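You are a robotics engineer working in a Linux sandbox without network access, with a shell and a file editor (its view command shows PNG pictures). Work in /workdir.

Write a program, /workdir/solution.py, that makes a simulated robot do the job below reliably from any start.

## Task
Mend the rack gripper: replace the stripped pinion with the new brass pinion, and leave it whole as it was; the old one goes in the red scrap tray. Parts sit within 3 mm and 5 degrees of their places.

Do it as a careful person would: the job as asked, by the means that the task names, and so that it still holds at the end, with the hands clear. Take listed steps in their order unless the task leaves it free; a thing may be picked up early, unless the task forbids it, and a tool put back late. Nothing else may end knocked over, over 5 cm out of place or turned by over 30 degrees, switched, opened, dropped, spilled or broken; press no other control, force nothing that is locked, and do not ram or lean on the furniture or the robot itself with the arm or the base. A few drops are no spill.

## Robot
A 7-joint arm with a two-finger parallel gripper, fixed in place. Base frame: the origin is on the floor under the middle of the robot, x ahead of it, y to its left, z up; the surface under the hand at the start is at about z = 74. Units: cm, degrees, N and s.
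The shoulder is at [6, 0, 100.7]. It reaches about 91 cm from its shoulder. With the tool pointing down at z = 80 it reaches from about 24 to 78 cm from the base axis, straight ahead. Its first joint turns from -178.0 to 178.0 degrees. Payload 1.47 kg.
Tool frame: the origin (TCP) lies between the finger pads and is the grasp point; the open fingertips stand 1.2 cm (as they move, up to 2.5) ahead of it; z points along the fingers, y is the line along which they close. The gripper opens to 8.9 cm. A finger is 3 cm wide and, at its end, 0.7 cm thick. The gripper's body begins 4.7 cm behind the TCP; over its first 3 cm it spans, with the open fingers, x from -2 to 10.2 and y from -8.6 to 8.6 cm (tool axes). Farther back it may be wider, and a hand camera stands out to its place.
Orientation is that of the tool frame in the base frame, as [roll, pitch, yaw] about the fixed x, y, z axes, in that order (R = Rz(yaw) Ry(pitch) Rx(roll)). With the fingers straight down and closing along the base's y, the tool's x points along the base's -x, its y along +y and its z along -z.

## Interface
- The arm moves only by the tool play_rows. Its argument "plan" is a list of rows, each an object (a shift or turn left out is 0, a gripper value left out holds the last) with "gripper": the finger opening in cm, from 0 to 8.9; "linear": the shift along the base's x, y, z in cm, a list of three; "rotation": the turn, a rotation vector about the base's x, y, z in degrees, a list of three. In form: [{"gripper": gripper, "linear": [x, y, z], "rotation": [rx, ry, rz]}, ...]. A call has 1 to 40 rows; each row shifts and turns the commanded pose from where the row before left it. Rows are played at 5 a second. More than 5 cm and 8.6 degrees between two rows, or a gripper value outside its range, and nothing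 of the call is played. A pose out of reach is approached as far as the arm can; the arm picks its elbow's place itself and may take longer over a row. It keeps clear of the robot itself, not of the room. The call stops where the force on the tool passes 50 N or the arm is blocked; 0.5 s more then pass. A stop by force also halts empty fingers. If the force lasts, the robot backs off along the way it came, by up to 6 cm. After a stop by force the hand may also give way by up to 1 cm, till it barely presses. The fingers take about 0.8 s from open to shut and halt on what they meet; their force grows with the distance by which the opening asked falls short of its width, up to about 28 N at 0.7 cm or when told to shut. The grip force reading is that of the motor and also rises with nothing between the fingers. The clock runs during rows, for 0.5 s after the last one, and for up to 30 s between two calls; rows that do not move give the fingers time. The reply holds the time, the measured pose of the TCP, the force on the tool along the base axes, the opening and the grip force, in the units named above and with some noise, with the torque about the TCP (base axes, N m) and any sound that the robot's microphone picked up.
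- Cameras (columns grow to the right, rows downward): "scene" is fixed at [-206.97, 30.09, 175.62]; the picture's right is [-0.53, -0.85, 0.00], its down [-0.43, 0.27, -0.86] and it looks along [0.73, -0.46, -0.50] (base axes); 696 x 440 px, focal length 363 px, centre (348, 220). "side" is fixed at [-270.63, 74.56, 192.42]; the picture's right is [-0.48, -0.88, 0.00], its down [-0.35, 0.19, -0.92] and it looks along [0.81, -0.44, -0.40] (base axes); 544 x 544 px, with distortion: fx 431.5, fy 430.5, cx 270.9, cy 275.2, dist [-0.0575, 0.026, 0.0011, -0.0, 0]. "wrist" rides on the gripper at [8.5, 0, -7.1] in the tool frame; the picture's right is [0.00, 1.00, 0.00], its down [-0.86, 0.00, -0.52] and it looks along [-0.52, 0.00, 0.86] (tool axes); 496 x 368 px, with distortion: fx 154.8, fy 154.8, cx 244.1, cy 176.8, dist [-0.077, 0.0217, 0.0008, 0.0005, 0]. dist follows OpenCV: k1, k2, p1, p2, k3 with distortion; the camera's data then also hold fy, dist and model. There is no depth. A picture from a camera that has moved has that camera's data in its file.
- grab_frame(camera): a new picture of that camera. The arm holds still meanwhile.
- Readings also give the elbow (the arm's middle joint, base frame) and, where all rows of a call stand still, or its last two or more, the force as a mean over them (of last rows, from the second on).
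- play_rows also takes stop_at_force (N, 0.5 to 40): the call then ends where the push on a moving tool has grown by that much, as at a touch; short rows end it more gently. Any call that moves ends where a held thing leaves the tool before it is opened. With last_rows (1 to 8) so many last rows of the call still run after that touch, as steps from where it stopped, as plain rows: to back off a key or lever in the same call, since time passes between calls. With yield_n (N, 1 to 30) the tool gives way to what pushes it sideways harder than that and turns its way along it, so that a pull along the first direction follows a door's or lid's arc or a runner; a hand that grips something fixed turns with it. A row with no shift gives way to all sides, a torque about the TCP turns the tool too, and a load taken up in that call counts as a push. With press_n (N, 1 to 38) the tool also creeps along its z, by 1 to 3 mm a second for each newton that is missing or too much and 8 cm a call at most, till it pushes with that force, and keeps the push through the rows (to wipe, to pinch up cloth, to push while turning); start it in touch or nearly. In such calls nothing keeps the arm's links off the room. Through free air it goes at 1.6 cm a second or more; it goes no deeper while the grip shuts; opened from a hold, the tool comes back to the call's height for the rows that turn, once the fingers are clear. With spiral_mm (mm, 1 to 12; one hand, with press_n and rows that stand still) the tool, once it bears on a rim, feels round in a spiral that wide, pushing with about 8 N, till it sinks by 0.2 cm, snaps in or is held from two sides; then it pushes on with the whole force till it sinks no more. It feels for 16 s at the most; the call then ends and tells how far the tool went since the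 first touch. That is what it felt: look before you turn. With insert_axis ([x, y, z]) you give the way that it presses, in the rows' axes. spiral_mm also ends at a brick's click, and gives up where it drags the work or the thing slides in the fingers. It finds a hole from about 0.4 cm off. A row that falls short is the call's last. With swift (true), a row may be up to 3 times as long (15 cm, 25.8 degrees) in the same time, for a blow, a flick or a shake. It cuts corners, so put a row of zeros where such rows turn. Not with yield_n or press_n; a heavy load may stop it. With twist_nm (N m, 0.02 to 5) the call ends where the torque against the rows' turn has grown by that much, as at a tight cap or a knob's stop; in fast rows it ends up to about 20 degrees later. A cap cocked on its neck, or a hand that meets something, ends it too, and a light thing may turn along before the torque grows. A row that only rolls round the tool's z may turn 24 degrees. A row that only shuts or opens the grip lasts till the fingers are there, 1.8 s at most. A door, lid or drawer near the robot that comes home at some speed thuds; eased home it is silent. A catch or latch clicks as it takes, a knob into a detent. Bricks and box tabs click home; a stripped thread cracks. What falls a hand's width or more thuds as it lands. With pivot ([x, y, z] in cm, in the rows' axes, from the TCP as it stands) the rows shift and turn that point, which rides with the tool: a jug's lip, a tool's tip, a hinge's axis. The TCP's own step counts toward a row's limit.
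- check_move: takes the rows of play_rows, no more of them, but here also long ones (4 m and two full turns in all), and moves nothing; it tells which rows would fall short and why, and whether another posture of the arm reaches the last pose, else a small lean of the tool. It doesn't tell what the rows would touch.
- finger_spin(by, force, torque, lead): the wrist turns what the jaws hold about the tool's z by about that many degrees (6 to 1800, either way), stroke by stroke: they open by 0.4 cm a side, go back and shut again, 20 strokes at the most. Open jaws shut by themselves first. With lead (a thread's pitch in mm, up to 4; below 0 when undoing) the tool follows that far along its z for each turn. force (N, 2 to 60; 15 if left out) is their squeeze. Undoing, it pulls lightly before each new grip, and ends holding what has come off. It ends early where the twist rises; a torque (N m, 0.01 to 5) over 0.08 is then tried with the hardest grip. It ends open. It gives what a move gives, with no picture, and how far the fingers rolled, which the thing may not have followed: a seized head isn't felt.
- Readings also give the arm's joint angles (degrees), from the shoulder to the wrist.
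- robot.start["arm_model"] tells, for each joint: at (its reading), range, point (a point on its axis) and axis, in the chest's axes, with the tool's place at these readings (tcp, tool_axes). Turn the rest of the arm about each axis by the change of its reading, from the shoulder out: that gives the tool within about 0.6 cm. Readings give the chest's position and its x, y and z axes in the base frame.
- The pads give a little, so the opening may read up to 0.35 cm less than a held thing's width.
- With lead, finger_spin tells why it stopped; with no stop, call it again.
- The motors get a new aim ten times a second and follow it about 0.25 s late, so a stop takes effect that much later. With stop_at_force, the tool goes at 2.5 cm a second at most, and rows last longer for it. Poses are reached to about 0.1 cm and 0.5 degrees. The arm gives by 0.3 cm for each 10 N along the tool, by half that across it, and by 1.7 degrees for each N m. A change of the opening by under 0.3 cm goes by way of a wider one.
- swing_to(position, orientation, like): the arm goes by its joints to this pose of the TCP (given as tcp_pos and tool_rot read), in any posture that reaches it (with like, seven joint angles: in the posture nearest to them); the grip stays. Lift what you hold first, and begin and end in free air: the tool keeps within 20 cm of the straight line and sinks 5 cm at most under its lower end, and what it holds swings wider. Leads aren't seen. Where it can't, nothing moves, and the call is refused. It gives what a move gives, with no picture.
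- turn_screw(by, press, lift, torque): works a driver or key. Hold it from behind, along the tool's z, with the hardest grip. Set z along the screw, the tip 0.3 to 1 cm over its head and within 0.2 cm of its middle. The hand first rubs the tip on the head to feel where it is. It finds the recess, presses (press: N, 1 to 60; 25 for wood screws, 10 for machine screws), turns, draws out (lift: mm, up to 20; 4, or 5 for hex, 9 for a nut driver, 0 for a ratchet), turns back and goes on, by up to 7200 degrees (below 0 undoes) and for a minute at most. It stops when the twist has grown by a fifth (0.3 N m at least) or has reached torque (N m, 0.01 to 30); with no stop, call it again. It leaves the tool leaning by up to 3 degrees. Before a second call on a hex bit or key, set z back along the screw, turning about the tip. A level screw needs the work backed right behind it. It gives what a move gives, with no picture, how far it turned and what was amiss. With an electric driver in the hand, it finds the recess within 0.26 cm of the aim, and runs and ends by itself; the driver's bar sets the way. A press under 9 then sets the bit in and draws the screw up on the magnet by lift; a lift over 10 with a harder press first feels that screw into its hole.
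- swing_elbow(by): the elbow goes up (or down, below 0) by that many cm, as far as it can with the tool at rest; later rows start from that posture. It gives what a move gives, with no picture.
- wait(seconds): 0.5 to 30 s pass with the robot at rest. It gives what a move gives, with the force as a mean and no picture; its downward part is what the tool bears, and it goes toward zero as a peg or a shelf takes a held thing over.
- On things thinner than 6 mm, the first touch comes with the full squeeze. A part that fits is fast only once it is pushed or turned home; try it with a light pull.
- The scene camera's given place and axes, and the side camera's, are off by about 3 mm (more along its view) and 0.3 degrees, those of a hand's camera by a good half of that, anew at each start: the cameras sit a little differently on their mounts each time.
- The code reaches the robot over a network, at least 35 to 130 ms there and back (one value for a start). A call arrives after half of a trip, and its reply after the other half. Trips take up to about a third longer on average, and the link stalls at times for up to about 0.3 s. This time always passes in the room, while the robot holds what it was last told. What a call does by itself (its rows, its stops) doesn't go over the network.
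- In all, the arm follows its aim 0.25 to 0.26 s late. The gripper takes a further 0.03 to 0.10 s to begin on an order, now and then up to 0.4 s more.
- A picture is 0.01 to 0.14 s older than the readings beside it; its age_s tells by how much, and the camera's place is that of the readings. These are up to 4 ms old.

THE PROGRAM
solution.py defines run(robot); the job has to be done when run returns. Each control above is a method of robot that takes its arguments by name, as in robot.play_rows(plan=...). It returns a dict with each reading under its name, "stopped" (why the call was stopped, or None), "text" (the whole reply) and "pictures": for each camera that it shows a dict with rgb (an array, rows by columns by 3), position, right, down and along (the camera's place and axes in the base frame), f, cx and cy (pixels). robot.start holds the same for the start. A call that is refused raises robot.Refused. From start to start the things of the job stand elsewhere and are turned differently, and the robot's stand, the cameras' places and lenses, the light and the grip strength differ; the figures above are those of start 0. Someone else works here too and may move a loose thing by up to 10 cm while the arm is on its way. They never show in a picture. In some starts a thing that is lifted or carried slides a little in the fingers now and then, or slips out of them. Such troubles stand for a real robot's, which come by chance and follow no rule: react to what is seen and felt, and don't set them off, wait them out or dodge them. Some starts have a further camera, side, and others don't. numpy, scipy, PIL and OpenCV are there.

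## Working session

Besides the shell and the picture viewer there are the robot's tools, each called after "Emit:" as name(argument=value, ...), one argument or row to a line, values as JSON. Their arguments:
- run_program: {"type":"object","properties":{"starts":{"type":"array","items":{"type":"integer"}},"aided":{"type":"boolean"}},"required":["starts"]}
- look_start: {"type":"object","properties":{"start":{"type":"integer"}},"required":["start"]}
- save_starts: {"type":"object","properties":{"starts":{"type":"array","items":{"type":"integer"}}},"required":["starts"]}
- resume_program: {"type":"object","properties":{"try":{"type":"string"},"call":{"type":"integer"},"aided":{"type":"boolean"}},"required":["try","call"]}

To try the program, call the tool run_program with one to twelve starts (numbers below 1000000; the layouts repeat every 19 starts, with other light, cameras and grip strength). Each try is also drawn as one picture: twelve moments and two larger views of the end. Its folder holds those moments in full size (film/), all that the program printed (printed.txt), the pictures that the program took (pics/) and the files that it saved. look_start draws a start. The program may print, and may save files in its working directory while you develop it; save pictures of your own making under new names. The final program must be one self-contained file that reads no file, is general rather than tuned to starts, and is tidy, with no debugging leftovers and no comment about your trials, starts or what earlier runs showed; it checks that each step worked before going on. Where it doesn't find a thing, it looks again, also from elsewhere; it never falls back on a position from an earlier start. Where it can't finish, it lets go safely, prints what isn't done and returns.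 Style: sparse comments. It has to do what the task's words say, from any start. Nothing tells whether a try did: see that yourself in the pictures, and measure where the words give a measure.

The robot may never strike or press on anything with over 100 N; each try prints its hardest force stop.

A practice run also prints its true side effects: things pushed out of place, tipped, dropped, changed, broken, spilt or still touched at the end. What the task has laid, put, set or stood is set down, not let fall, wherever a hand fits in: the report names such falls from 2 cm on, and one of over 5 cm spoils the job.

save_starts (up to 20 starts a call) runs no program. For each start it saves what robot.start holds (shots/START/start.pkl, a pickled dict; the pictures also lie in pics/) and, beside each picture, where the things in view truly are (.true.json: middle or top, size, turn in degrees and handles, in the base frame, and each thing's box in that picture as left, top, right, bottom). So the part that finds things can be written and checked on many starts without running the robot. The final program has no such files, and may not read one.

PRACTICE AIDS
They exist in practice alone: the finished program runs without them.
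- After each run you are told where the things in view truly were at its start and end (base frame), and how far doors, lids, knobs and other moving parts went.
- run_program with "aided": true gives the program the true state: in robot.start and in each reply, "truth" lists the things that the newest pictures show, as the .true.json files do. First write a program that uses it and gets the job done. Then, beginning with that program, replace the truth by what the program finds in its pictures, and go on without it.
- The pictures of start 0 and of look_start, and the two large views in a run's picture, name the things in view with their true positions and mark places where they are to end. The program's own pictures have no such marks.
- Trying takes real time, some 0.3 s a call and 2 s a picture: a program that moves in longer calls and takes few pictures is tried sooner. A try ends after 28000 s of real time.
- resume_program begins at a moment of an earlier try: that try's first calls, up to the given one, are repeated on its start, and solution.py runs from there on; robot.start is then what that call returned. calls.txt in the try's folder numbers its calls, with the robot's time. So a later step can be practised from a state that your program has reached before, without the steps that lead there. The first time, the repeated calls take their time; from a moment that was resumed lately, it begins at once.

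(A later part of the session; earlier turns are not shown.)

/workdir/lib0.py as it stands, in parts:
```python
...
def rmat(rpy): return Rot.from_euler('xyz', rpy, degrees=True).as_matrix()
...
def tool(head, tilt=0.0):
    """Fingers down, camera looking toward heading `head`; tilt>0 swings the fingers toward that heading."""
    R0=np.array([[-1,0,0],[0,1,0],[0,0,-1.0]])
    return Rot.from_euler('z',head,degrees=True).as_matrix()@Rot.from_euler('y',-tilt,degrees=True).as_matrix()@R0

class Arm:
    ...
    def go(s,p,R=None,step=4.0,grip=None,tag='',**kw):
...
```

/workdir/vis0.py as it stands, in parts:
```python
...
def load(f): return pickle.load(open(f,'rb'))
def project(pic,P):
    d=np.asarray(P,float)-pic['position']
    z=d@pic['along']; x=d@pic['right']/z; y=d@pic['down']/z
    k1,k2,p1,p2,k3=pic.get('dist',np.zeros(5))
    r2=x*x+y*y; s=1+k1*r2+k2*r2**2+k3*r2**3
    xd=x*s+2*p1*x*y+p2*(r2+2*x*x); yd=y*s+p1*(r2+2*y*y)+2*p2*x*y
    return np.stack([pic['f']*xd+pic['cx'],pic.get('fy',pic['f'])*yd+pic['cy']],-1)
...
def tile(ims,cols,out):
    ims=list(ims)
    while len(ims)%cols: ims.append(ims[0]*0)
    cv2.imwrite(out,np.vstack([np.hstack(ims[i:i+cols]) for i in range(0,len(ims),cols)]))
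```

View /workdir/tmp/a.png

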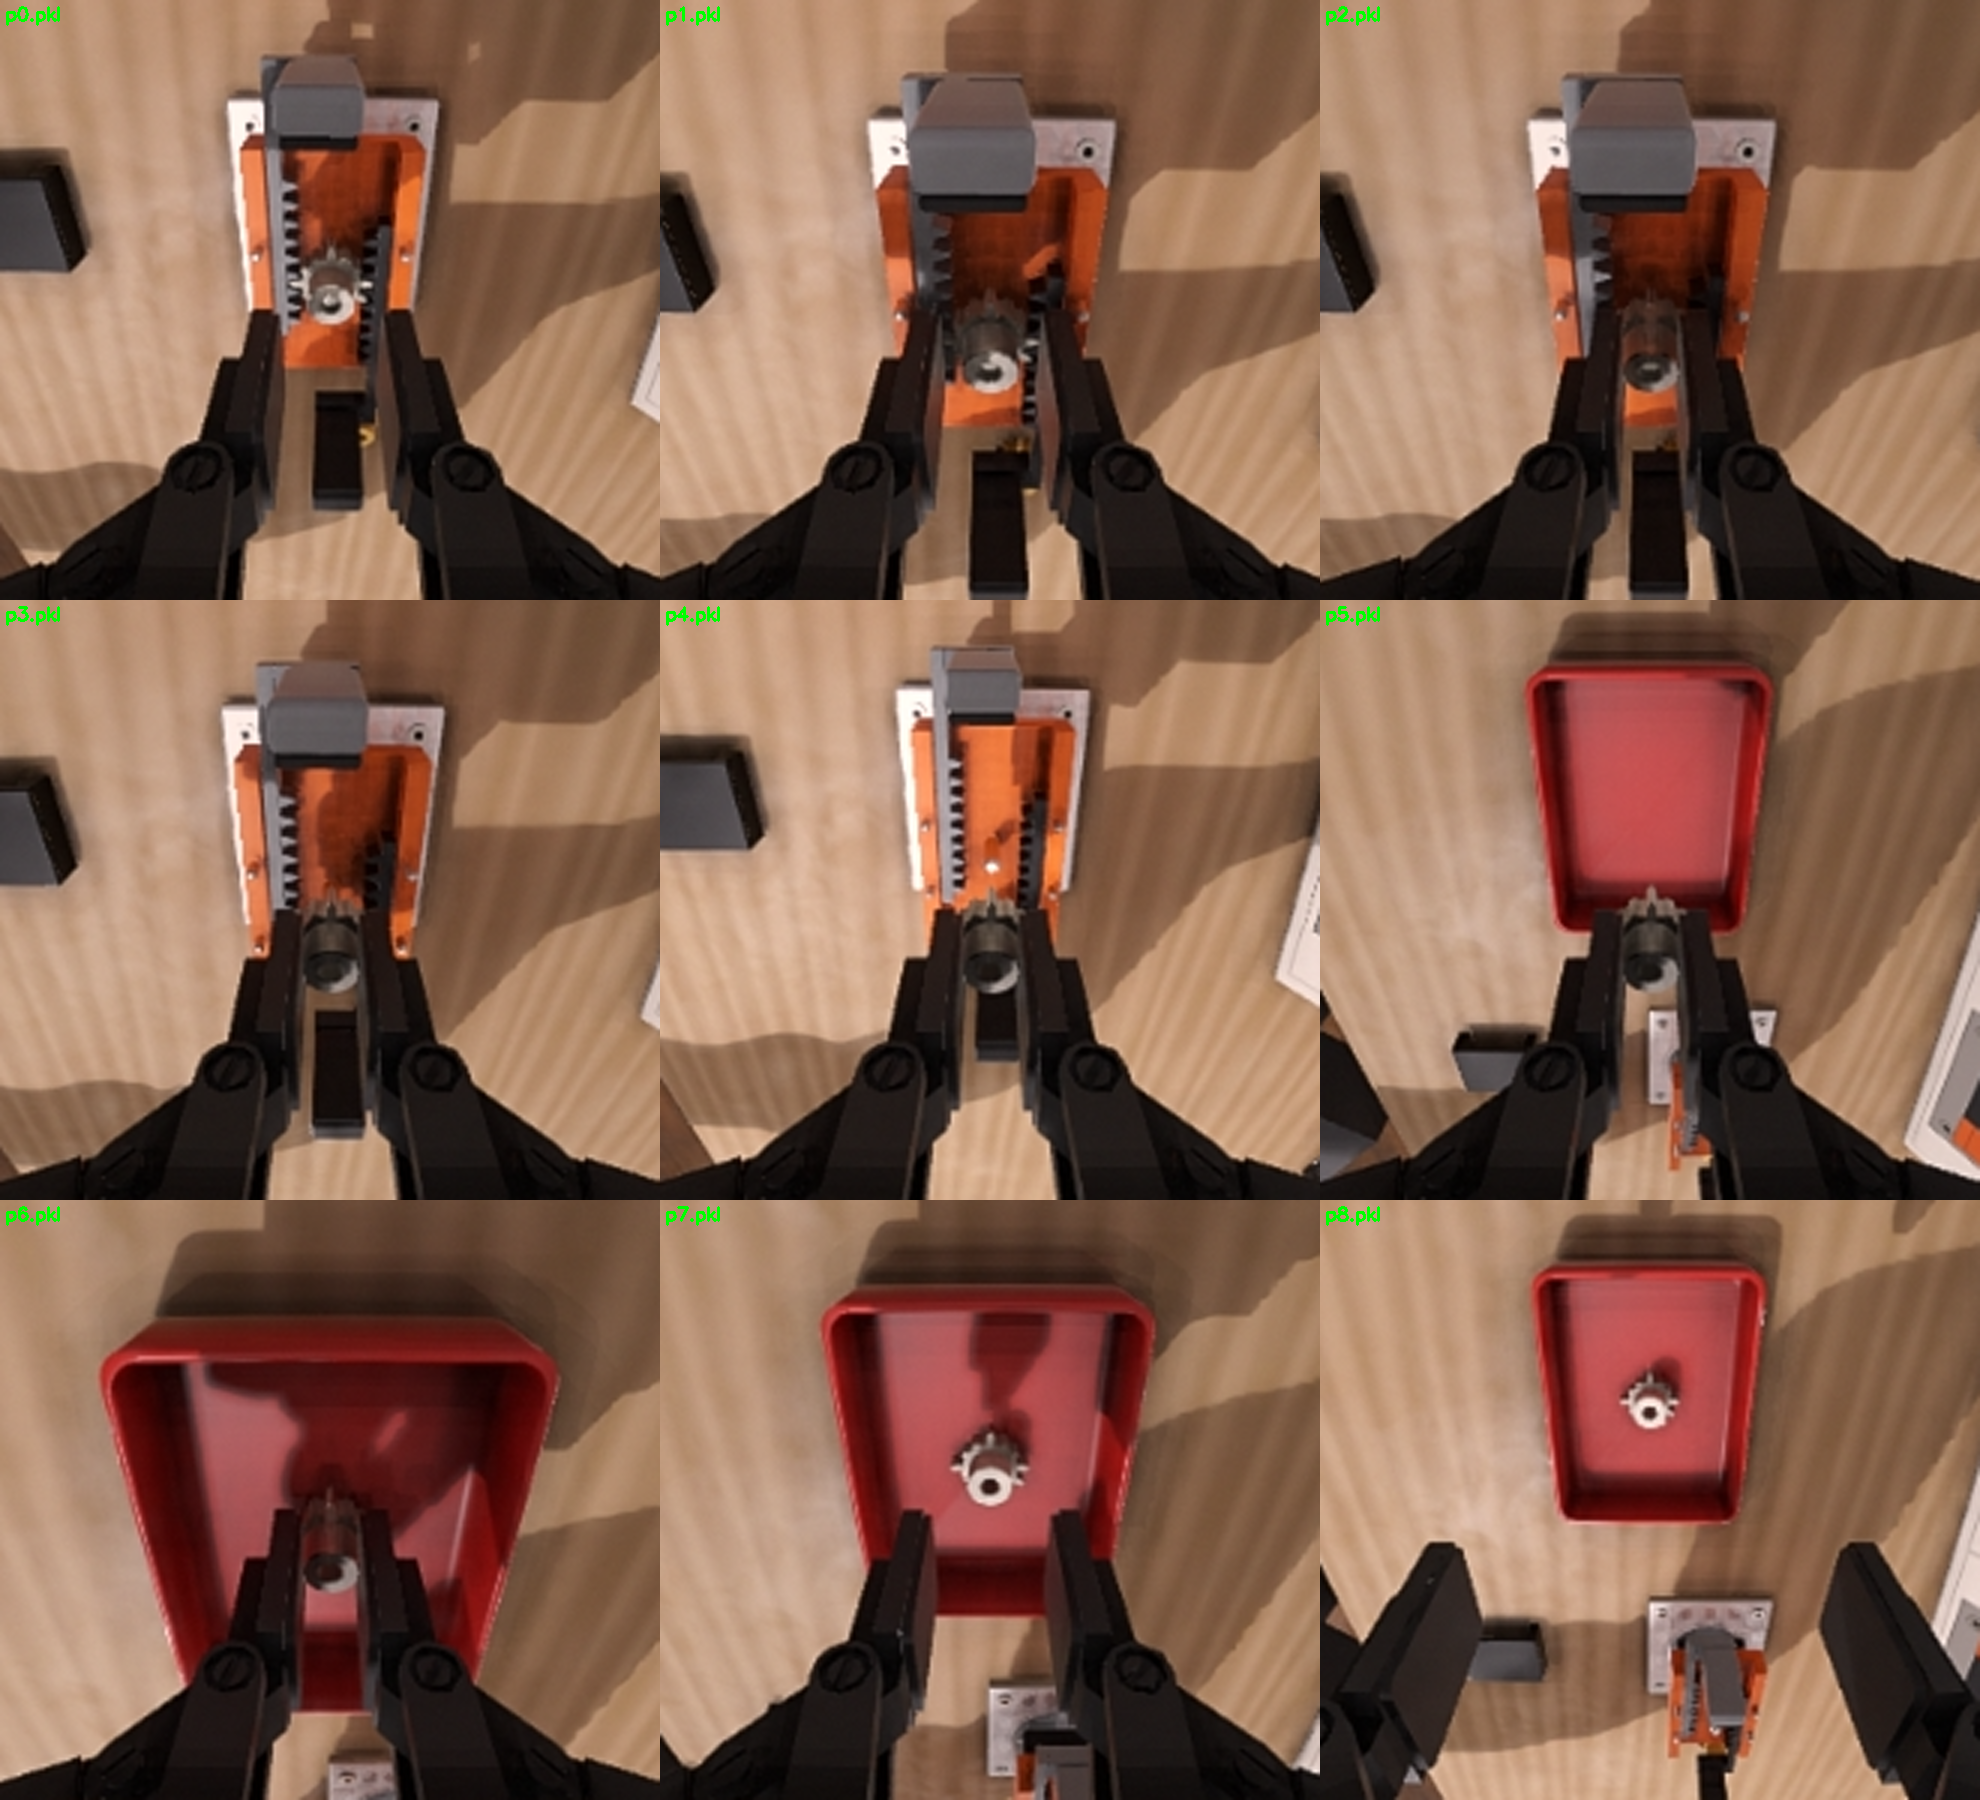

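View /workdir/tmp/c.png

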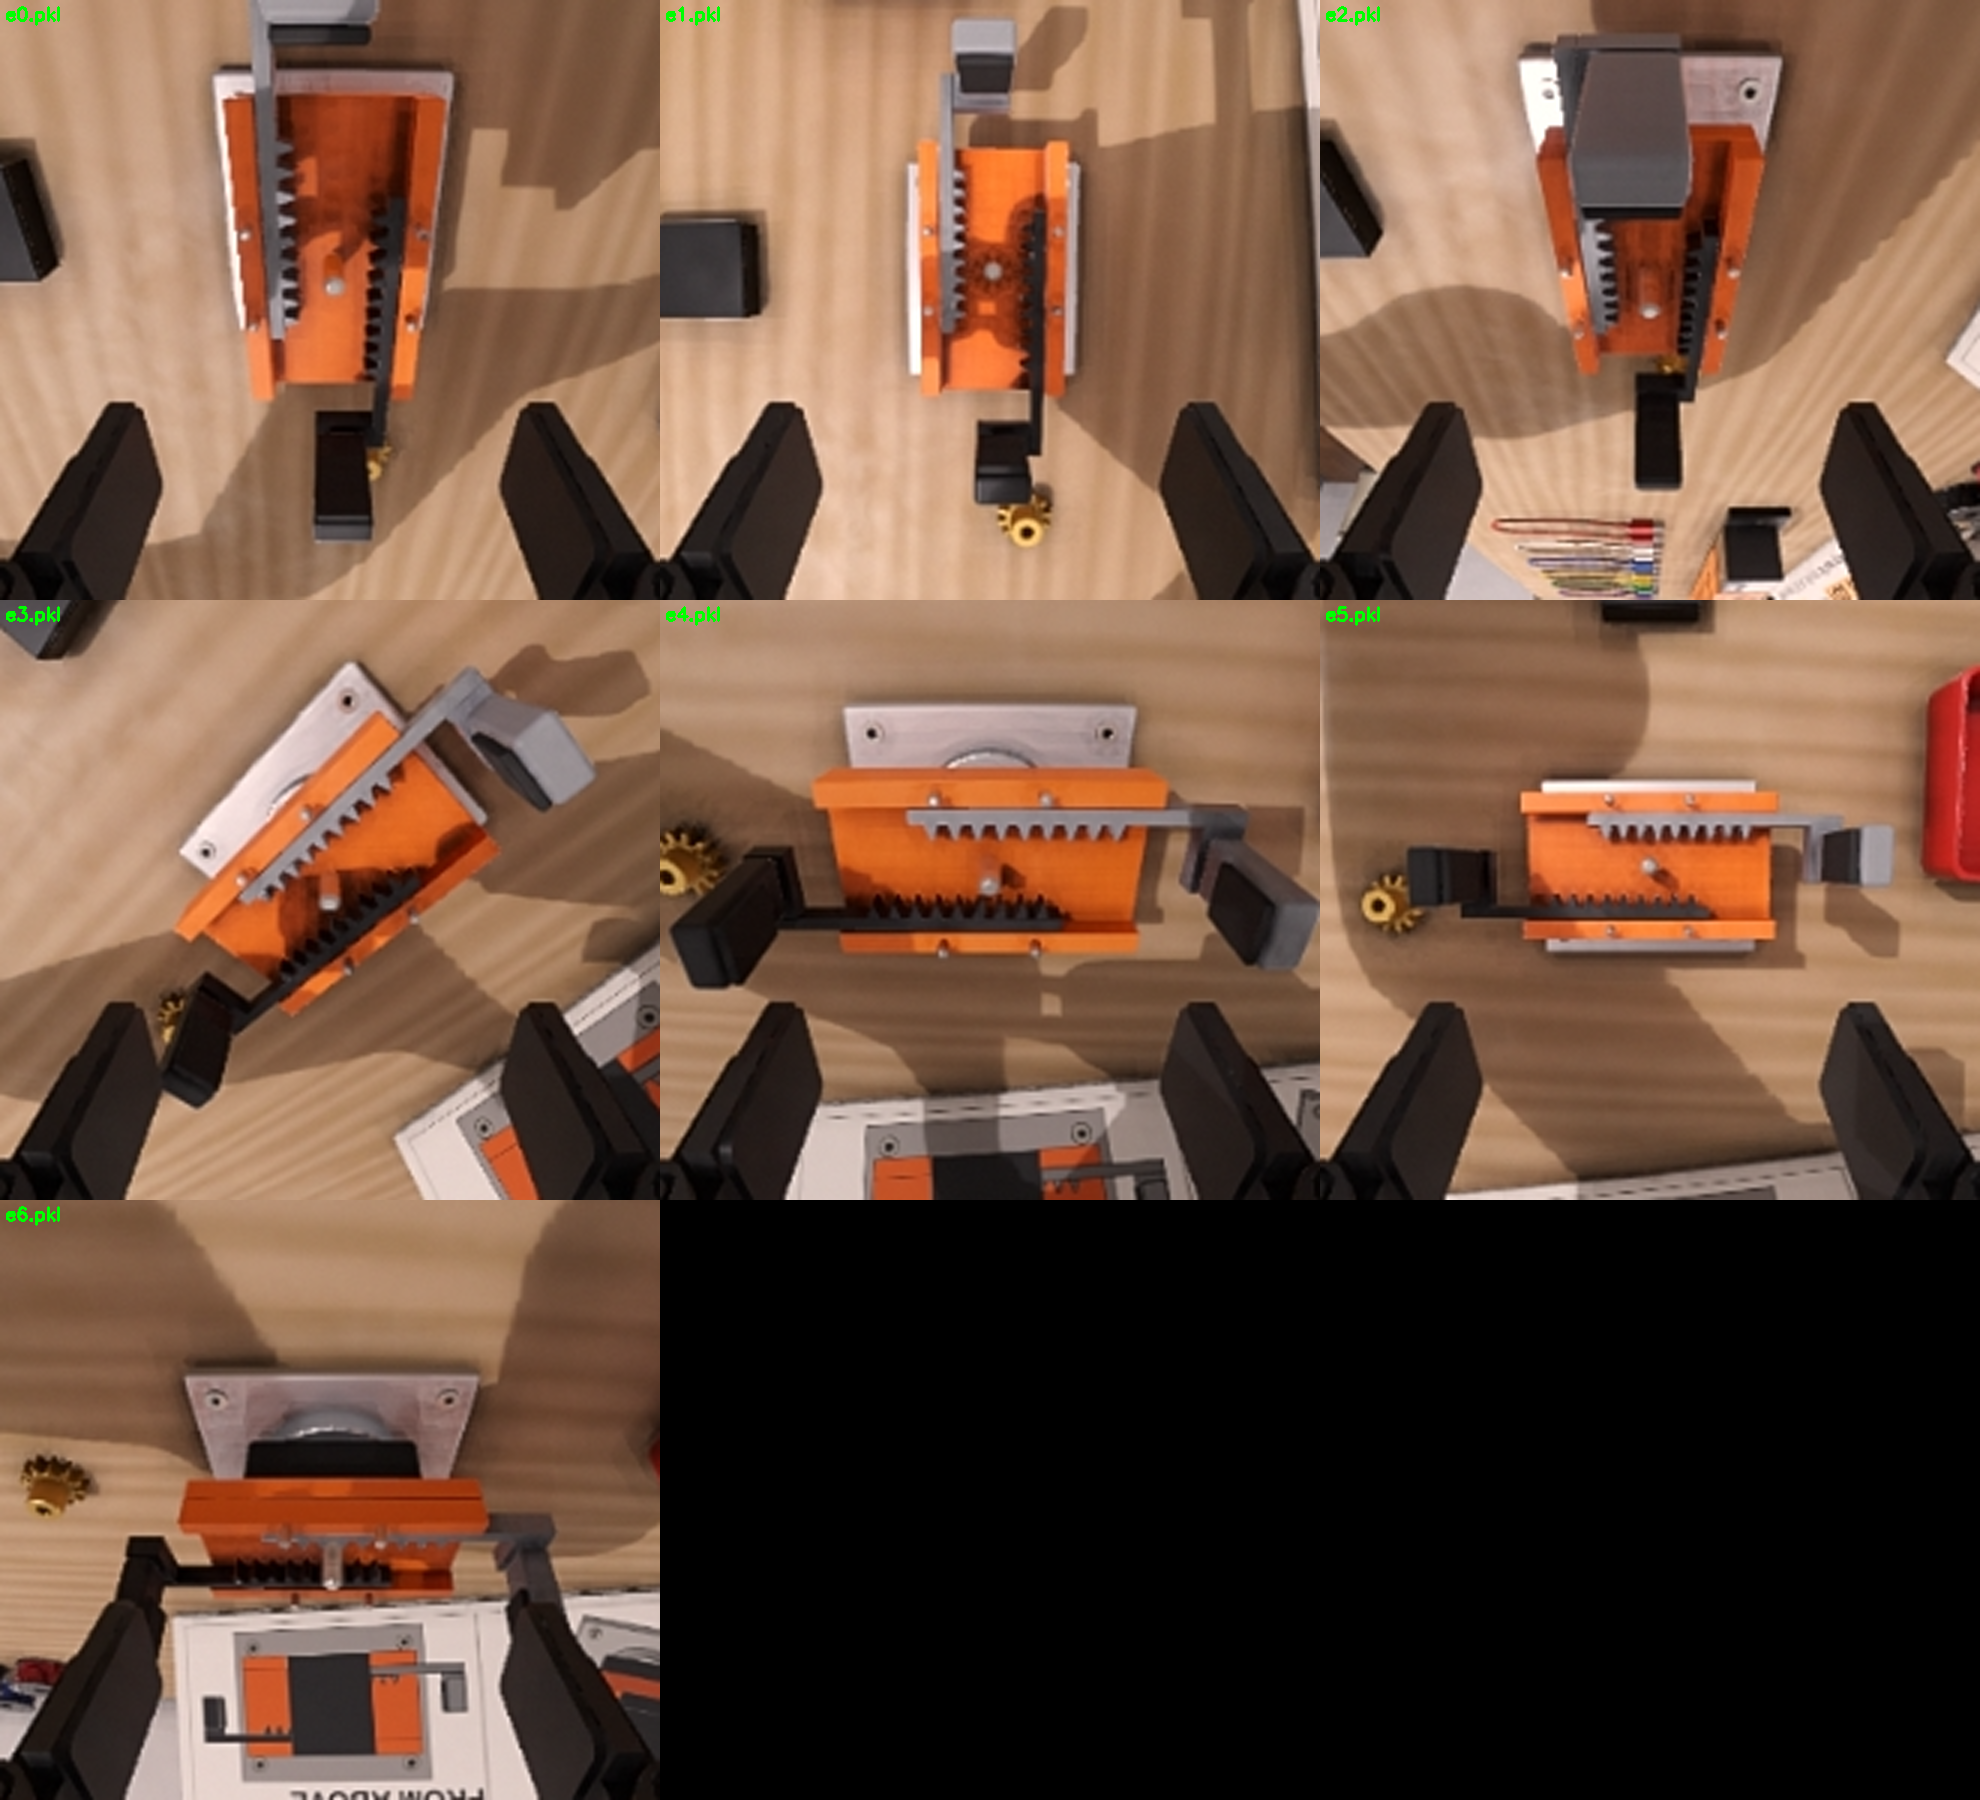

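```bash
cd /workdir; python3 - <<'EOF'
from vis0 import *
from lib0 import rmat
np.set_printoptions(precision=4,suppress=True,linewidth=200)
p=load('runs/004_start5/f5.3.pkl'); print({k:v for k,v in p.items() if k not in('rgb','truth')})
for s in range(19):
    d=load(f'shots/{s}/start.pkl'); R=rmat(d['tool_rot']); w=d['pictures']['wrist']
    print(s,R.T@(w['position']-d['tcp_pos']),R.T@w['right'],R.T@w['along'],w['f'],w['cx'],w['cy'],w['dist'], w['rgb'].reshape(-1,3).mean(0).round())
EOF
```

```text
{'position': array([11.33, 46.19, 84.54]), 'right': array([0.7063, 0.708 , 0.0005]), 'down': array([ 0.6055, -0.6043,  0.5178]), 'along': array([ 0.3669, -0.3654, -0.8555]), 'f': 154.8, 'cx': 244.1, 'cy': 176.8, 'fy': 154.8, 'dist': array([-0.077 ,  0.0217,  0.0008,  0.0005,  0.    ]), 'model': 'radial', 'age_s': 0.046, 'tcp': None, 'rot': None, 'w': None}
0 [ 8.55  0.15 -7.1 ] [-0.0006  1.     -0.0002] [-0.5164 -0.0001  0.8564] 154.8 244.1 176.8 [-0.077   0.0217  0.0008  0.0005  0.    ] [152. 126. 106.]
1 [ 8.35 -0.06 -7.12] [-0.0005  1.      0.0003] [-0.5183 -0.0005  0.8552] 154.8 244.1 176.8 [-0.077   0.0217  0.0008  0.0005  0.    ] [125. 109.  91.]
2 [ 8.66  0.01 -7.09] [-0.0001  1.      0.0003] [-0.5173 -0.0003  0.8558] 154.8 244.1 176.8 [-0.077   0.0217  0.0008  0.0005  0.    ] [97. 84. 71.]
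3 [ 8.48 -0.15 -7.09] [-0.0018  1.      0.0005] [-0.5176 -0.0014  0.8556] 154.8 244.1 176.8 [-0.077   0.0217  0.0008  0.0005  0.    ] [136. 119. 101.]
4 [ 8.61  0.02 -7.1 ] [ 0.0003  1.     -0.0019] [-0.5176  0.0018  0.8556] 154.8 244.1 176.8 [-0.077   0.0217  0.0008  0.0005  0.    ] [102.  91.  82.]
5 [ 8.59 -0.02 -7.08] [-0.0014  1.      0.0006] [-0.5176 -0.0013  0.8557] 154.8 244.1 176.8 [-0.077   0.0217  0.0008  0.0005  0.    ] [128. 104.  91.]
6 [ 8.59 -0.1  -7.08] [0.0003 1.     0.0009] [-0.5162 -0.0006  0.8564] 154.8 244.1 176.8 [-0.077   0.0217  0.0008  0.0005  0.    ] [122. 103.  92.]
7 [ 8.45  0.09 -7.08] [0.0018 1.     0.0003] [-0.5174  0.0006  0.8557] 154.8 244.1 176.8 [-0.077   0.0217  0.0008  0.0005  0.    ] [104.  95.  85.]
8 [ 8.52 -0.13 -7.1 ] [0.0018 1.     0.0008] [-0.5163  0.0002  0.8564] 154.8 244.1 176.8 [-0.077   0.0217  0.0008  0.0005  0.    ] [112. 101.  91.]
9 [ 8.6   0.   -7.05] [0.0015 1.     0.0017] [-0.5173 -0.0006  0.8558] 154.8 244.1 176.8 [-0.077   0.0217  0.0008  0.0005  0.    ] [108.  97.  86.]
10 [ 8.46 -0.13 -7.1 ] [-0.0006  1.      0.0019] [-0.5178 -0.0019  0.8555] 154.8 244.1 176.8 [-0.077   0.0217  0.0008  0.0005  0.    ] [119. 104.  91.]
11 [ 8.42  0.11 -7.08] [-0.0002  1.     -0.001 ] [-0.5167  0.0008  0.8561] 154.8 244.1 176.8 [-0.077   0.0217  0.0008  0.0005  0.    ] [119. 107.  94.]
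12 [ 8.41  0.07 -7.1 ] [-0.001   1.     -0.0018] [-0.5171  0.001   0.8559] 154.8 244.1 176.8 [-0.077   0.0217  0.0008  0.0005  0.    ] [135. 120. 106.]
13 [ 8.49  0.13 -7.06] [ 0.0004  1.     -0.001 ] [-0.5174  0.0011  0.8557] 154.8 244.1 176.8 [-0.077   0.0217  0.0008  0.0005  0.    ] [127. 118. 108.]
14 [ 8.5   0.08 -7.08] [-0.      1.      0.0007] [-0.5175 -0.0005  0.8557] 154.8 244.1 176.8 [-0.077   0.0217  0.0008  0.0005  0.    ] [100.  93.  82.]
15 [ 8.59 -0.12 -7.07] [0.0004 1.     0.0001] [-0.5175  0.0001  0.8557] 154.8 244.1 176.8 [-0.077   0.0217  0.0008  0.0005  0.    ] [127. 115.  97.]
16 [ 8.54 -0.14 -7.07] [-0.0013  1.      0.002 ] [-0.5159 -0.0024  0.8567] 154.8 244.1 176.8 [-0.077   0.0217  0.0008  0.0005  0.    ] [133. 121. 104.]
17 [ 8.43 -0.05 -7.07] [0.0002 1.     0.0007] [-0.5163 -0.0004  0.8564] 154.8 244.1 176.8 [-0.077   0.0217  0.0008  0.0005  0.    ] [132. 119. 105.]
18 [ 8.63 -0.07 -7.08] [-0.0015  1.      0.0007] [-0.517  -0.0013  0.8559] 154.8 244.1 176.8 [-0.077   0.0217  0.0008  0.0005  0.    ] [127. 104.  83.]
```

```bash
cd /workdir; cat >> vis0.py <<'EOF'
from scipy.spatial.transform import Rotation as Rot
def axes(p): return np.stack([p['right'],p['down'],p['along']],1)
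def toolpose(pic,start):
    d=load(f'shots/{start%19}/start.pkl'); R0=Rot.from_euler('xyz',d['tool_rot'],degrees=True).as_matrix(); w=d['pictures']['wrist']
    t=R0.T@(w['position']-d['tcp_pos']); M=R0.T@axes(w)
    R=axes(pic)@M.T
    return pic['position']-R@t,R
EOF
python3 - <<'EOF'
from vis0 import *
def prof(f,x,w,res=0.025):
    pic=load(f); p,R=toolpose(pic,5)
    ys=np.arange(-10,10+1e-6,res); zs=np.arange(-8,3+1e-6,res)
    Y,Zz=np.meshgrid(ys,zs)
    P=p+x*R[:,0]+Y[...,None]*R[:,1]+Zz[...,None]*R[:,2]
    q=project(pic,P).astype(np.float32)
    im=cv2.remap(pic['rgb'][:,:,::-1],q[...,0],q[...,1],cv2.INTER_CUBIC)
    im=(255*(im/255.)**0.55).astype(np.uint8)
    for i in range(-10,11):
        for j in range(-8,4):
            cv2.circle(im,(int(round((i+10)/res)),int(round((j+8)/res))),2 if (i or j) else 4,(0,255,0),-1)
    cv2.putText(im,f"{w}",(10,420),0,1,(0,0,255),2)
    return im
tile([prof(f'runs/004_start5/f{w}.pkl',1.5,w) for w in (8.9,7.0,5.3,4.0,2.8,1.4)],2,'tmp/a.png')
def side(f,v0,res=0.02):
    pic=load(f); u=np.array([1,-1,0])/2**.5; v=np.array([1,1,0])/2**.5
    A,B=np.meshgrid(np.arange(-9,9+1e-6,res),np.arange(85,73-1e-6,-res))
    P=np.array([26.72,49.39,0])+A[...,None]*u+v0*v+B[...,None]*np.array([0,0,1])
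    q=project(pic,P).astype(np.float32)
    im=cv2.remap(pic['rgb'][:,:,::-1],q[...,0],q[...,1],cv2.INTER_CUBIC)
    im=(255*(im/255.)**0.7).astype(np.uint8)
    for i in range(-9,10):
        for j in range(73,86):
            cv2.circle(im,(int(round((i+9)/res)),int(round((85-j)/res))),2 if (i or j!=80) else 4,(0,255,0),-1)
    cv2.putText(im,f"v={v0}",(10,30),0,1,(0,0,255),2)
    return im
tile([side('runs/006_start5/e6.pkl',v) for v in (0,-2.63,-1.0)]+[side('runs/006_start5/b8.pkl',-1.0),side('runs/006_start5/e4.pkl',-1.0),side('runs/003_start5/g3.pkl',-2.63)],2,'tmp/b.png')
EOF
```

```text
(no output)
```

View /workdir/tmp/a.png

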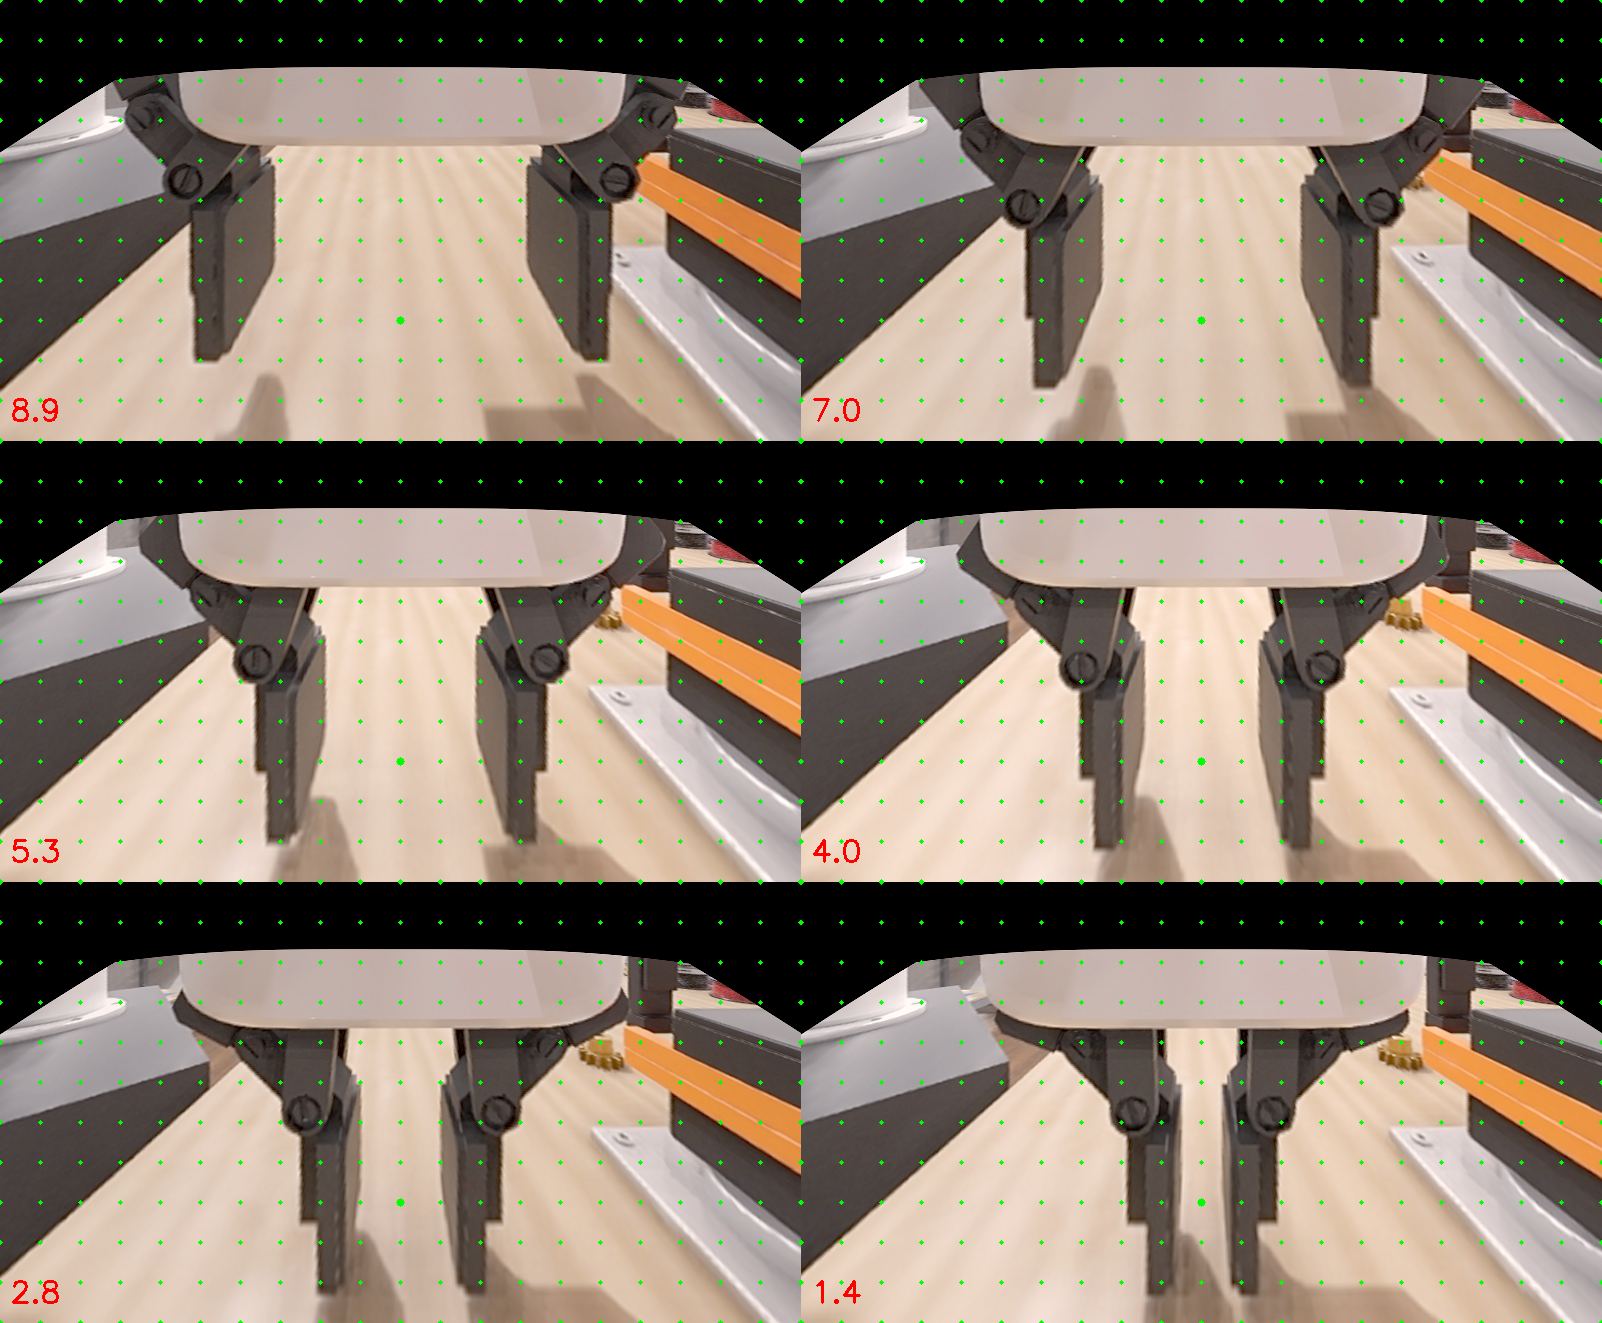

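View /workdir/tmp/b.png

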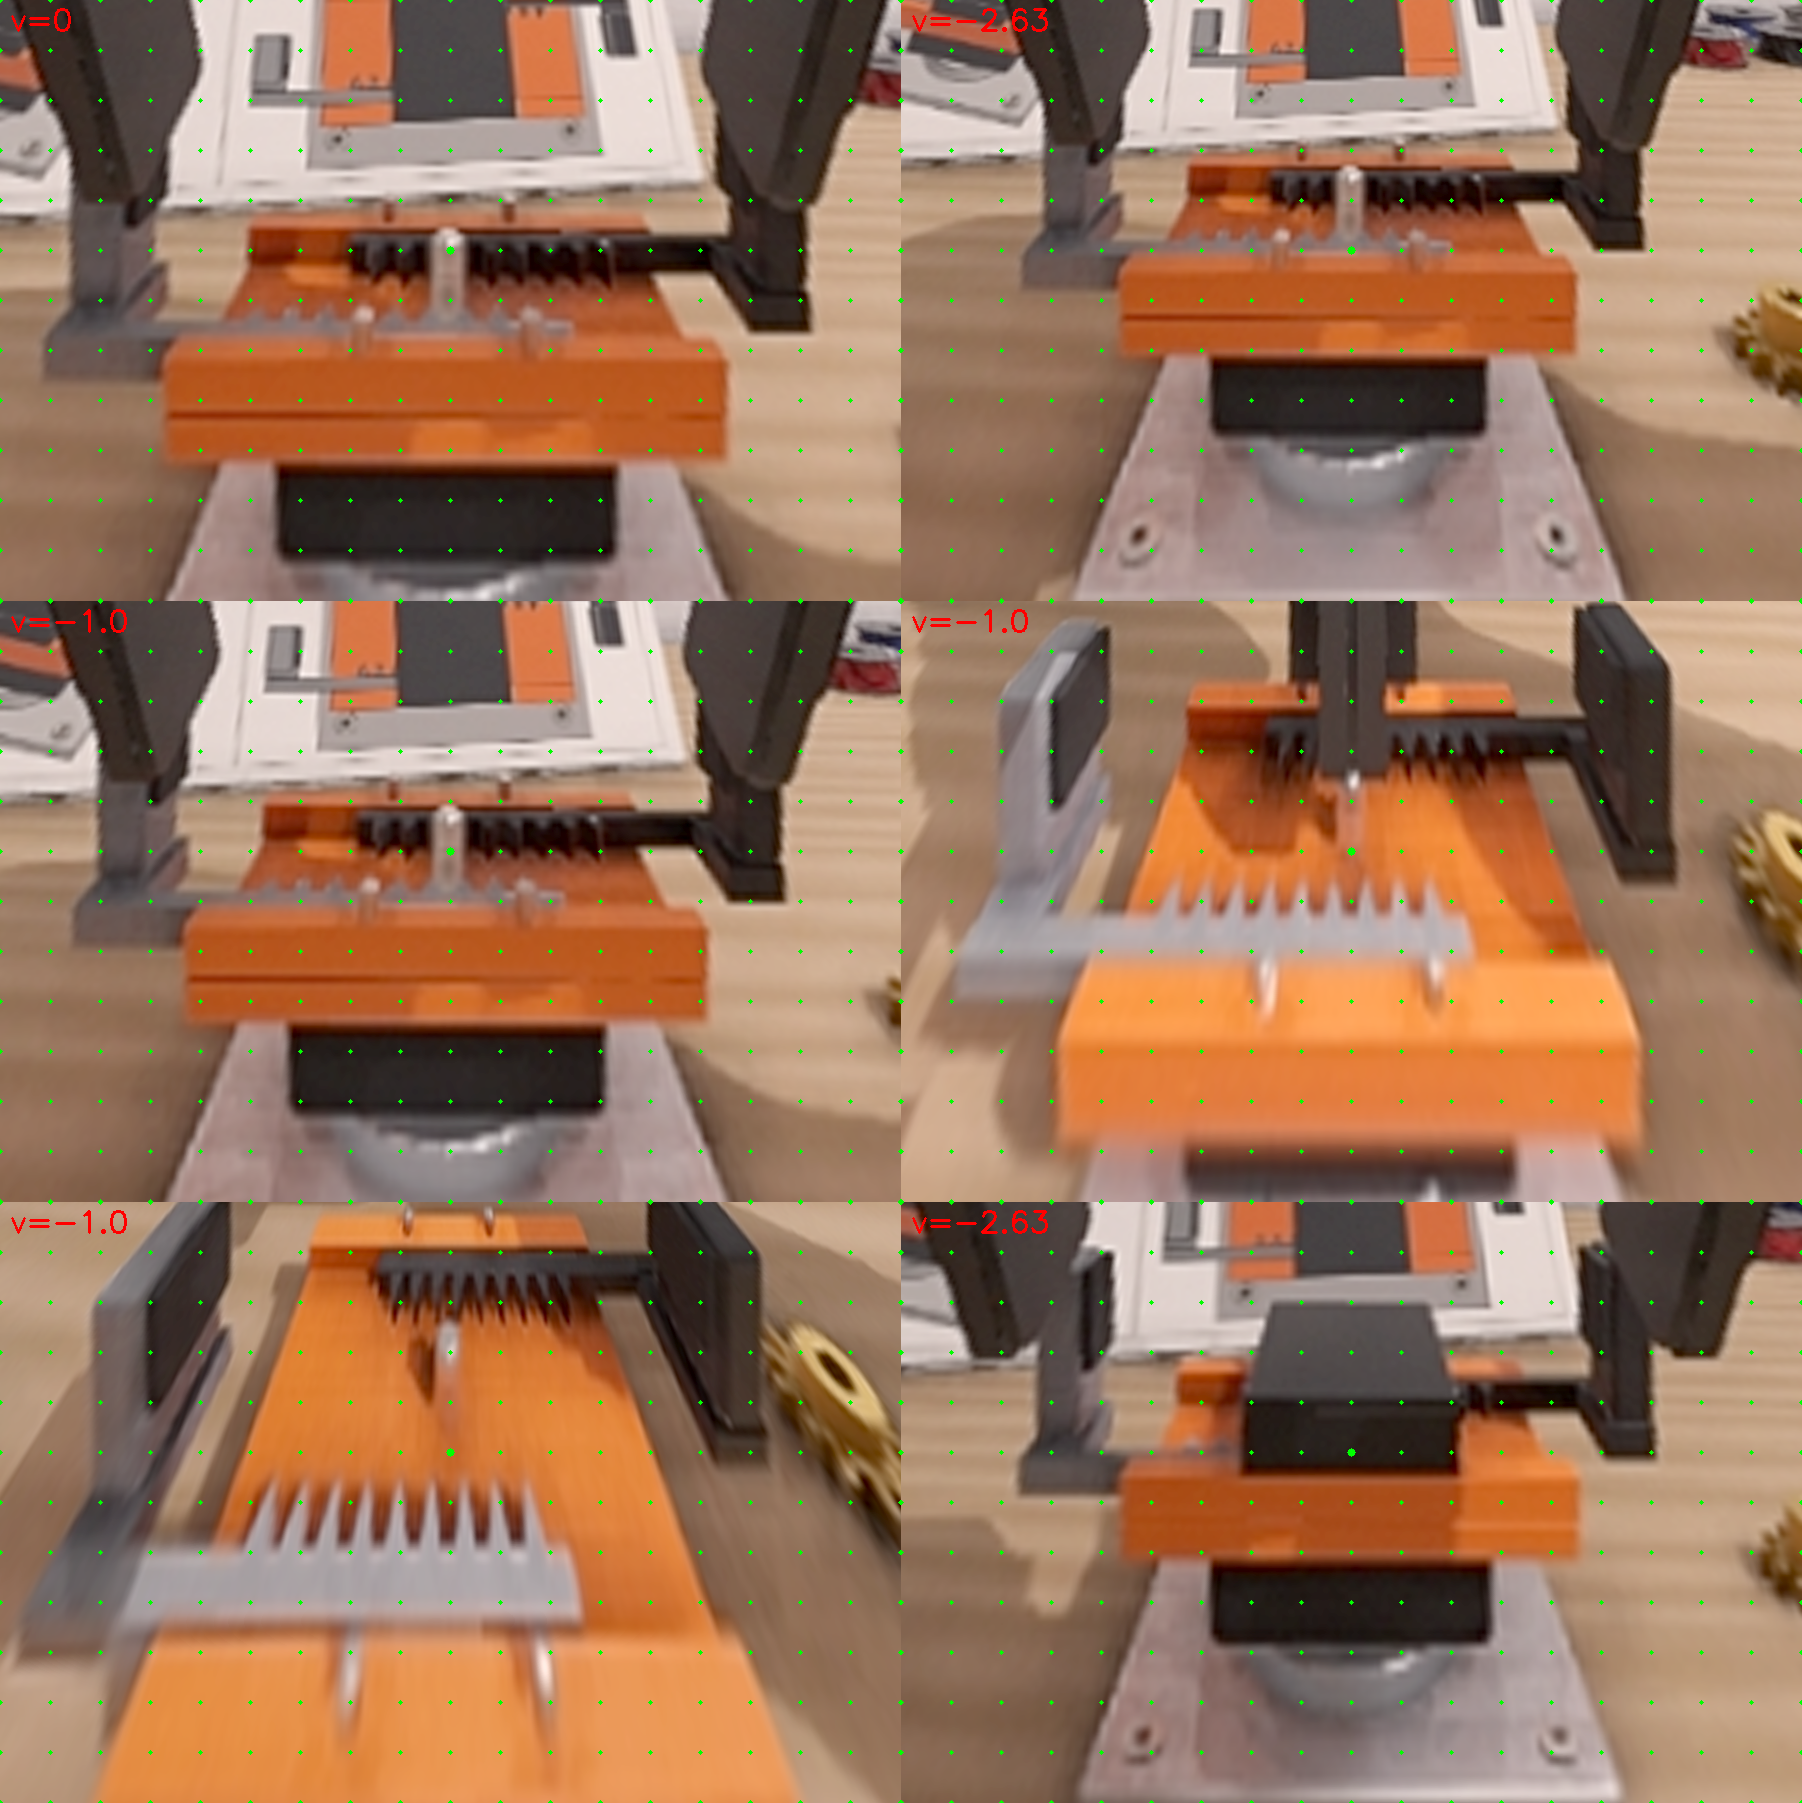

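```bash
cd /workdir; sed -n 95,140p runs/006_start5/calls.txt | tr '\n' ';'; cat > body.py <<'EOF'

def run(robot):
    a=Arm(robot)
    c0=np.array([26.72,49.39,0]); yaw=-45
    u=np.array([np.cos(np.radians(yaw)),np.sin(np.radians(yaw)),0]); v=np.array([-u[1],u[0],0]); Z=np.array([0,0,1.])
    a.go(c0+86*Z,tool(yaw+90))
    for name,ax in (('u',u),('v',v),('z',Z)):
        p0=np.array(a.last['tcp_pos']); cmd=0; out=[]
        for s in [0.02]*10+[-0.02]*14+[0.05]*4+[0]*2:
            a.last=robot.play_rows(plan=[{'linear':(s*ax).tolist()}]); cmd+=s
            d=np.array(a.last['tcp_pos'])-p0
            out.append(f'{cmd:.2f}:{d@u:.2f},{d@v:.2f},{d[2]:.2f}')
        print(name,' | '.join(out))
EOF
cat lib0.py body.py > solution.py
```

```text
95 92.8 s grab_frame;96 94.4 s play_rows;97 96.2 s play_rows;98 96.3 s grab_frame;99 98.4 s play_rows;100 99.2 s play_rows;101 99.3 s grab_frame;102 101.3 s play_rows;103 102.2 s play_rows;104 102.3 s grab_frame;105 103.3 s play_rows;106 104.5 s play_rows;107 104.6 s grab_frame;108 106.4 s play_rows;109 107.4 s play_rows;110 107.5 s grab_frame;111 109.0 s play_rows;112 110.4 s play_rows;113 110.5 s grab_frame;114 111.6 s play_rows;115 111.7 s grab_frame;116 112.5 s play_rows;117 112.6 s grab_frame;118 113.8 s play_rows;119 113.9 s grab_frame;120 115.6 s play_rows;121 115.7 s grab_frame;122 116.9 s play_rows;123 117.0 s grab_frame;124 118.1 s play_rows;125 118.2 s grab_frame;126 119.6 s play_rows;127 119.7 s grab_frame;128 120.6 s play_rows;129 120.7 s grab_frame;130 121.5 s play_rows;131 122.3 s play_rows;132 123.2 s play_rows;133 124.0 s play_rows;134 124.8 s play_rows;135 125.6 s play_rows;136 126.5 s play_rows;137 127.3 s play_rows;
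```

Emit:
resume_program(
  try="runs/005_start5",
  call=63,
)

```text
start 5: the program ran to its end; ended at 141 s after 91 calls; force stops 0; side effects: none; picture: runs/007_start5/film.png
truly, at the start (base frame, cm): brass pinion middle [36.6, 41.9, 75.0], turned -154.0 degrees; gear cover middle [26.7, 49.4, 80.3], turned -45.0 degrees; red scrap tray top [10.5, 60.0, 74.4], turned -45.0 degrees; black gripper jaw middle [30.9, 46.2, 80.4], slid to 0.0 (shut 0.0, open 2.0); grey gripper jaw middle [22.6, 52.5, 80.4], slid to 0.0 (shut 0.0, open 2.0); gripper leaflet middle [36.1, 74.0, 87.3], turned -38.0 degrees; red scrap tray middle [10.5, 60.0, 75.4], turned -45.0 degrees
truly, at the end (base frame, cm): brass pinion middle [36.6, 41.9, 75.0], turned -154.0 degrees; gear cover middle [16.8, 39.5, 74.8], turned -45.0 degrees; stripped pinion middle [26.7, 49.4, 79.6], turned -45.0 degrees; red scrap tray top [10.5, 60.0, 74.4], turned -45.0 degrees; black gripper jaw middle [30.9, 46.2, 80.4], slid to 0.0 (shut 0.0, open 2.0); grey gripper jaw middle [22.6, 52.5, 80.4], slid to 0.0 (shut 0.0, open 2.0); red scrap tray middle [10.5, 60.0, 75.4], turned -45.0 degrees; gripper leaflet middle [36.1, 74.0, 87.3], turned -38.0 degrees
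truly, parts that move: black gripper jaw slides from 0 (shut) to 20 (open) mm: 0 at the start, 0 to 0 on the way, 0 at the end; grey gripper jaw slides from 0 (shut) to 20 (open) mm: 0 at the start, 0 to 0 on the way, 0 at the end
 t 67.0 aim [26.72 49.39 86.  ] at [26.67, 49.4, 85.99] [179.8, 0.1, -134.8] F [-0.1, -0.3, 0.3] T [0.0, -0.03, -0.02] w 8.9 g 0.1 stop None
u 0.02:0.00,0.00,0.00 | 0.04:0.00,0.00,0.00 | 0.06:0.00,0.00,0.00 | 0.08:0.11,-0.00,0.01 | 0.10:0.11,-0.01,0.01 | 0.12:0.11,-0.01,0.01 | 0.14:0.11,-0.01,0.01 | 0.16:0.11,-0.01,0.01 | 0.18:0.11,-0.01,0.01 | 0.20:0.11,-0.01,0.01 | 0.18:0.11,-0.01,0.01 | 0.16:0.11,-0.01,0.01 | 0.14:0.11,-0.01,0.01 | 0.12:0.11,-0.01,0.01 | 0.10:0.11,-0.01,0.01 | 0.08:-0.01,-0.01,-0.01 | 0.06:-0.01,-0.01,0.00 | 0.04:-0.01,-0.01,0.00 | 0.02:-0.01,-0.01,0.00 | -0.00:-0.01,-0.01,0.00 | -0.02:-0.01,-0.01,0.00 | -0.04:-0.01,-0.01,0.00 | -0.06:-0.11,-0.00,-0.01 | -0.08:-0.11,0.01,0.00 | -0.03:0.04,0.01,0.01 | 0.02:0.03,0.01,0.01 | 0.07:0.11,-0.00,-0.01 | 0.12:0.22,0.04,0.02 | 0.12:0.21,0.02,0.02 | 0.12:0.21,0.02,0.02
v 0.02:0.00,0.00,0.00 | 0.04:0.00,0.00,0.00 | 0.06:-0.04,0.06,-0.04 | 0.08:-0.05,0.05,-0.02 | 0.10:-0.04,0.06,-0.03 | 0.12:-0.04,0.06,-0.03 | 0.14:-0.04,0.06,-0.03 | 0.16:-0.04,0.15,-0.04 | 0.18:-0.03,0.16,-0.03 | 0.20:-0.03,0.16,-0.04 | 0.18:-0.03,0.16,-0.04 | 0.16:-0.03,0.16,-0.04 | 0.14:-0.04,0.05,-0.02 | 0.12:-0.04,0.05,-0.03 | 0.10:-0.04,0.05,-0.02 | 0.08:-0.04,0.05,-0.03 | 0.06:-0.04,0.06,-0.02 | 0.04:-0.04,0.06,-0.02 | 0.02:-0.04,0.06,-0.02 | -0.00:-0.04,0.06,-0.03 | -0.02:-0.04,0.06,-0.03 | -0.04:-0.04,-0.00,-0.03 | -0.06:-0.04,-0.00,-0.03 | -0.08:-0.04,-0.00,-0.03 | -0.03:-0.04,-0.00,-0.03 | 0.02:-0.05,0.11,-0.03 | 0.07:-0.04,0.10,-0.03 | 0.12:-0.04,0.20,-0.01 | 0.12:-0.04,0.20,-0.01 | 0.12:-0.04,0.20,-0.01
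z 0.02:0.00,0.00,0.00 | 0.04:0.00,0.00,0.00 | 0.06:0.00,0.00,0.00 | 0.08:0.01,-0.01,0.10 | 0.10:0.01,-0.01,0.09 | 0.12:0.01,-0.01,0.09 | 0.14:0.01,-0.01,0.09 | 0.16:0.01,-0.01,0.09 | 0.18:0.01,-0.01,0.09 | 0.20:-0.00,-0.01,0.19 | 0.18:0.01,-0.01,0.18 | 0.16:-0.00,-0.01,0.18 | 0.14:0.01,0.01,0.11 | 0.12:0.00,0.00,0.11 | 0.10:0.01,0.01,0.11 | 0.08:0.01,0.01,0.11 | 0.06:0.00,0.00,0.11 | 0.04:0.00,0.00,0.11 | 0.02:-0.01,-0.09,-0.01 | -0.00:-0.00,-0.08,-0.01 | -0.02:-0.01,-0.09,-0.01 | -0.04:0.01,0.01,-0.02 | -0.06:0.01,0.01,-0.01 | -0.08:0.01,0.01,-0.02 | -0.03:0.01,0.01,-0.01 | 0.02:0.01,0.01,-0.01 | 0.07:0.04,0.01,0.10 | 0.12:0.04,0.01,0.10 | 0.12:0.04,0.01,0.09 | 0.12:0.04,0.01,0.09
```

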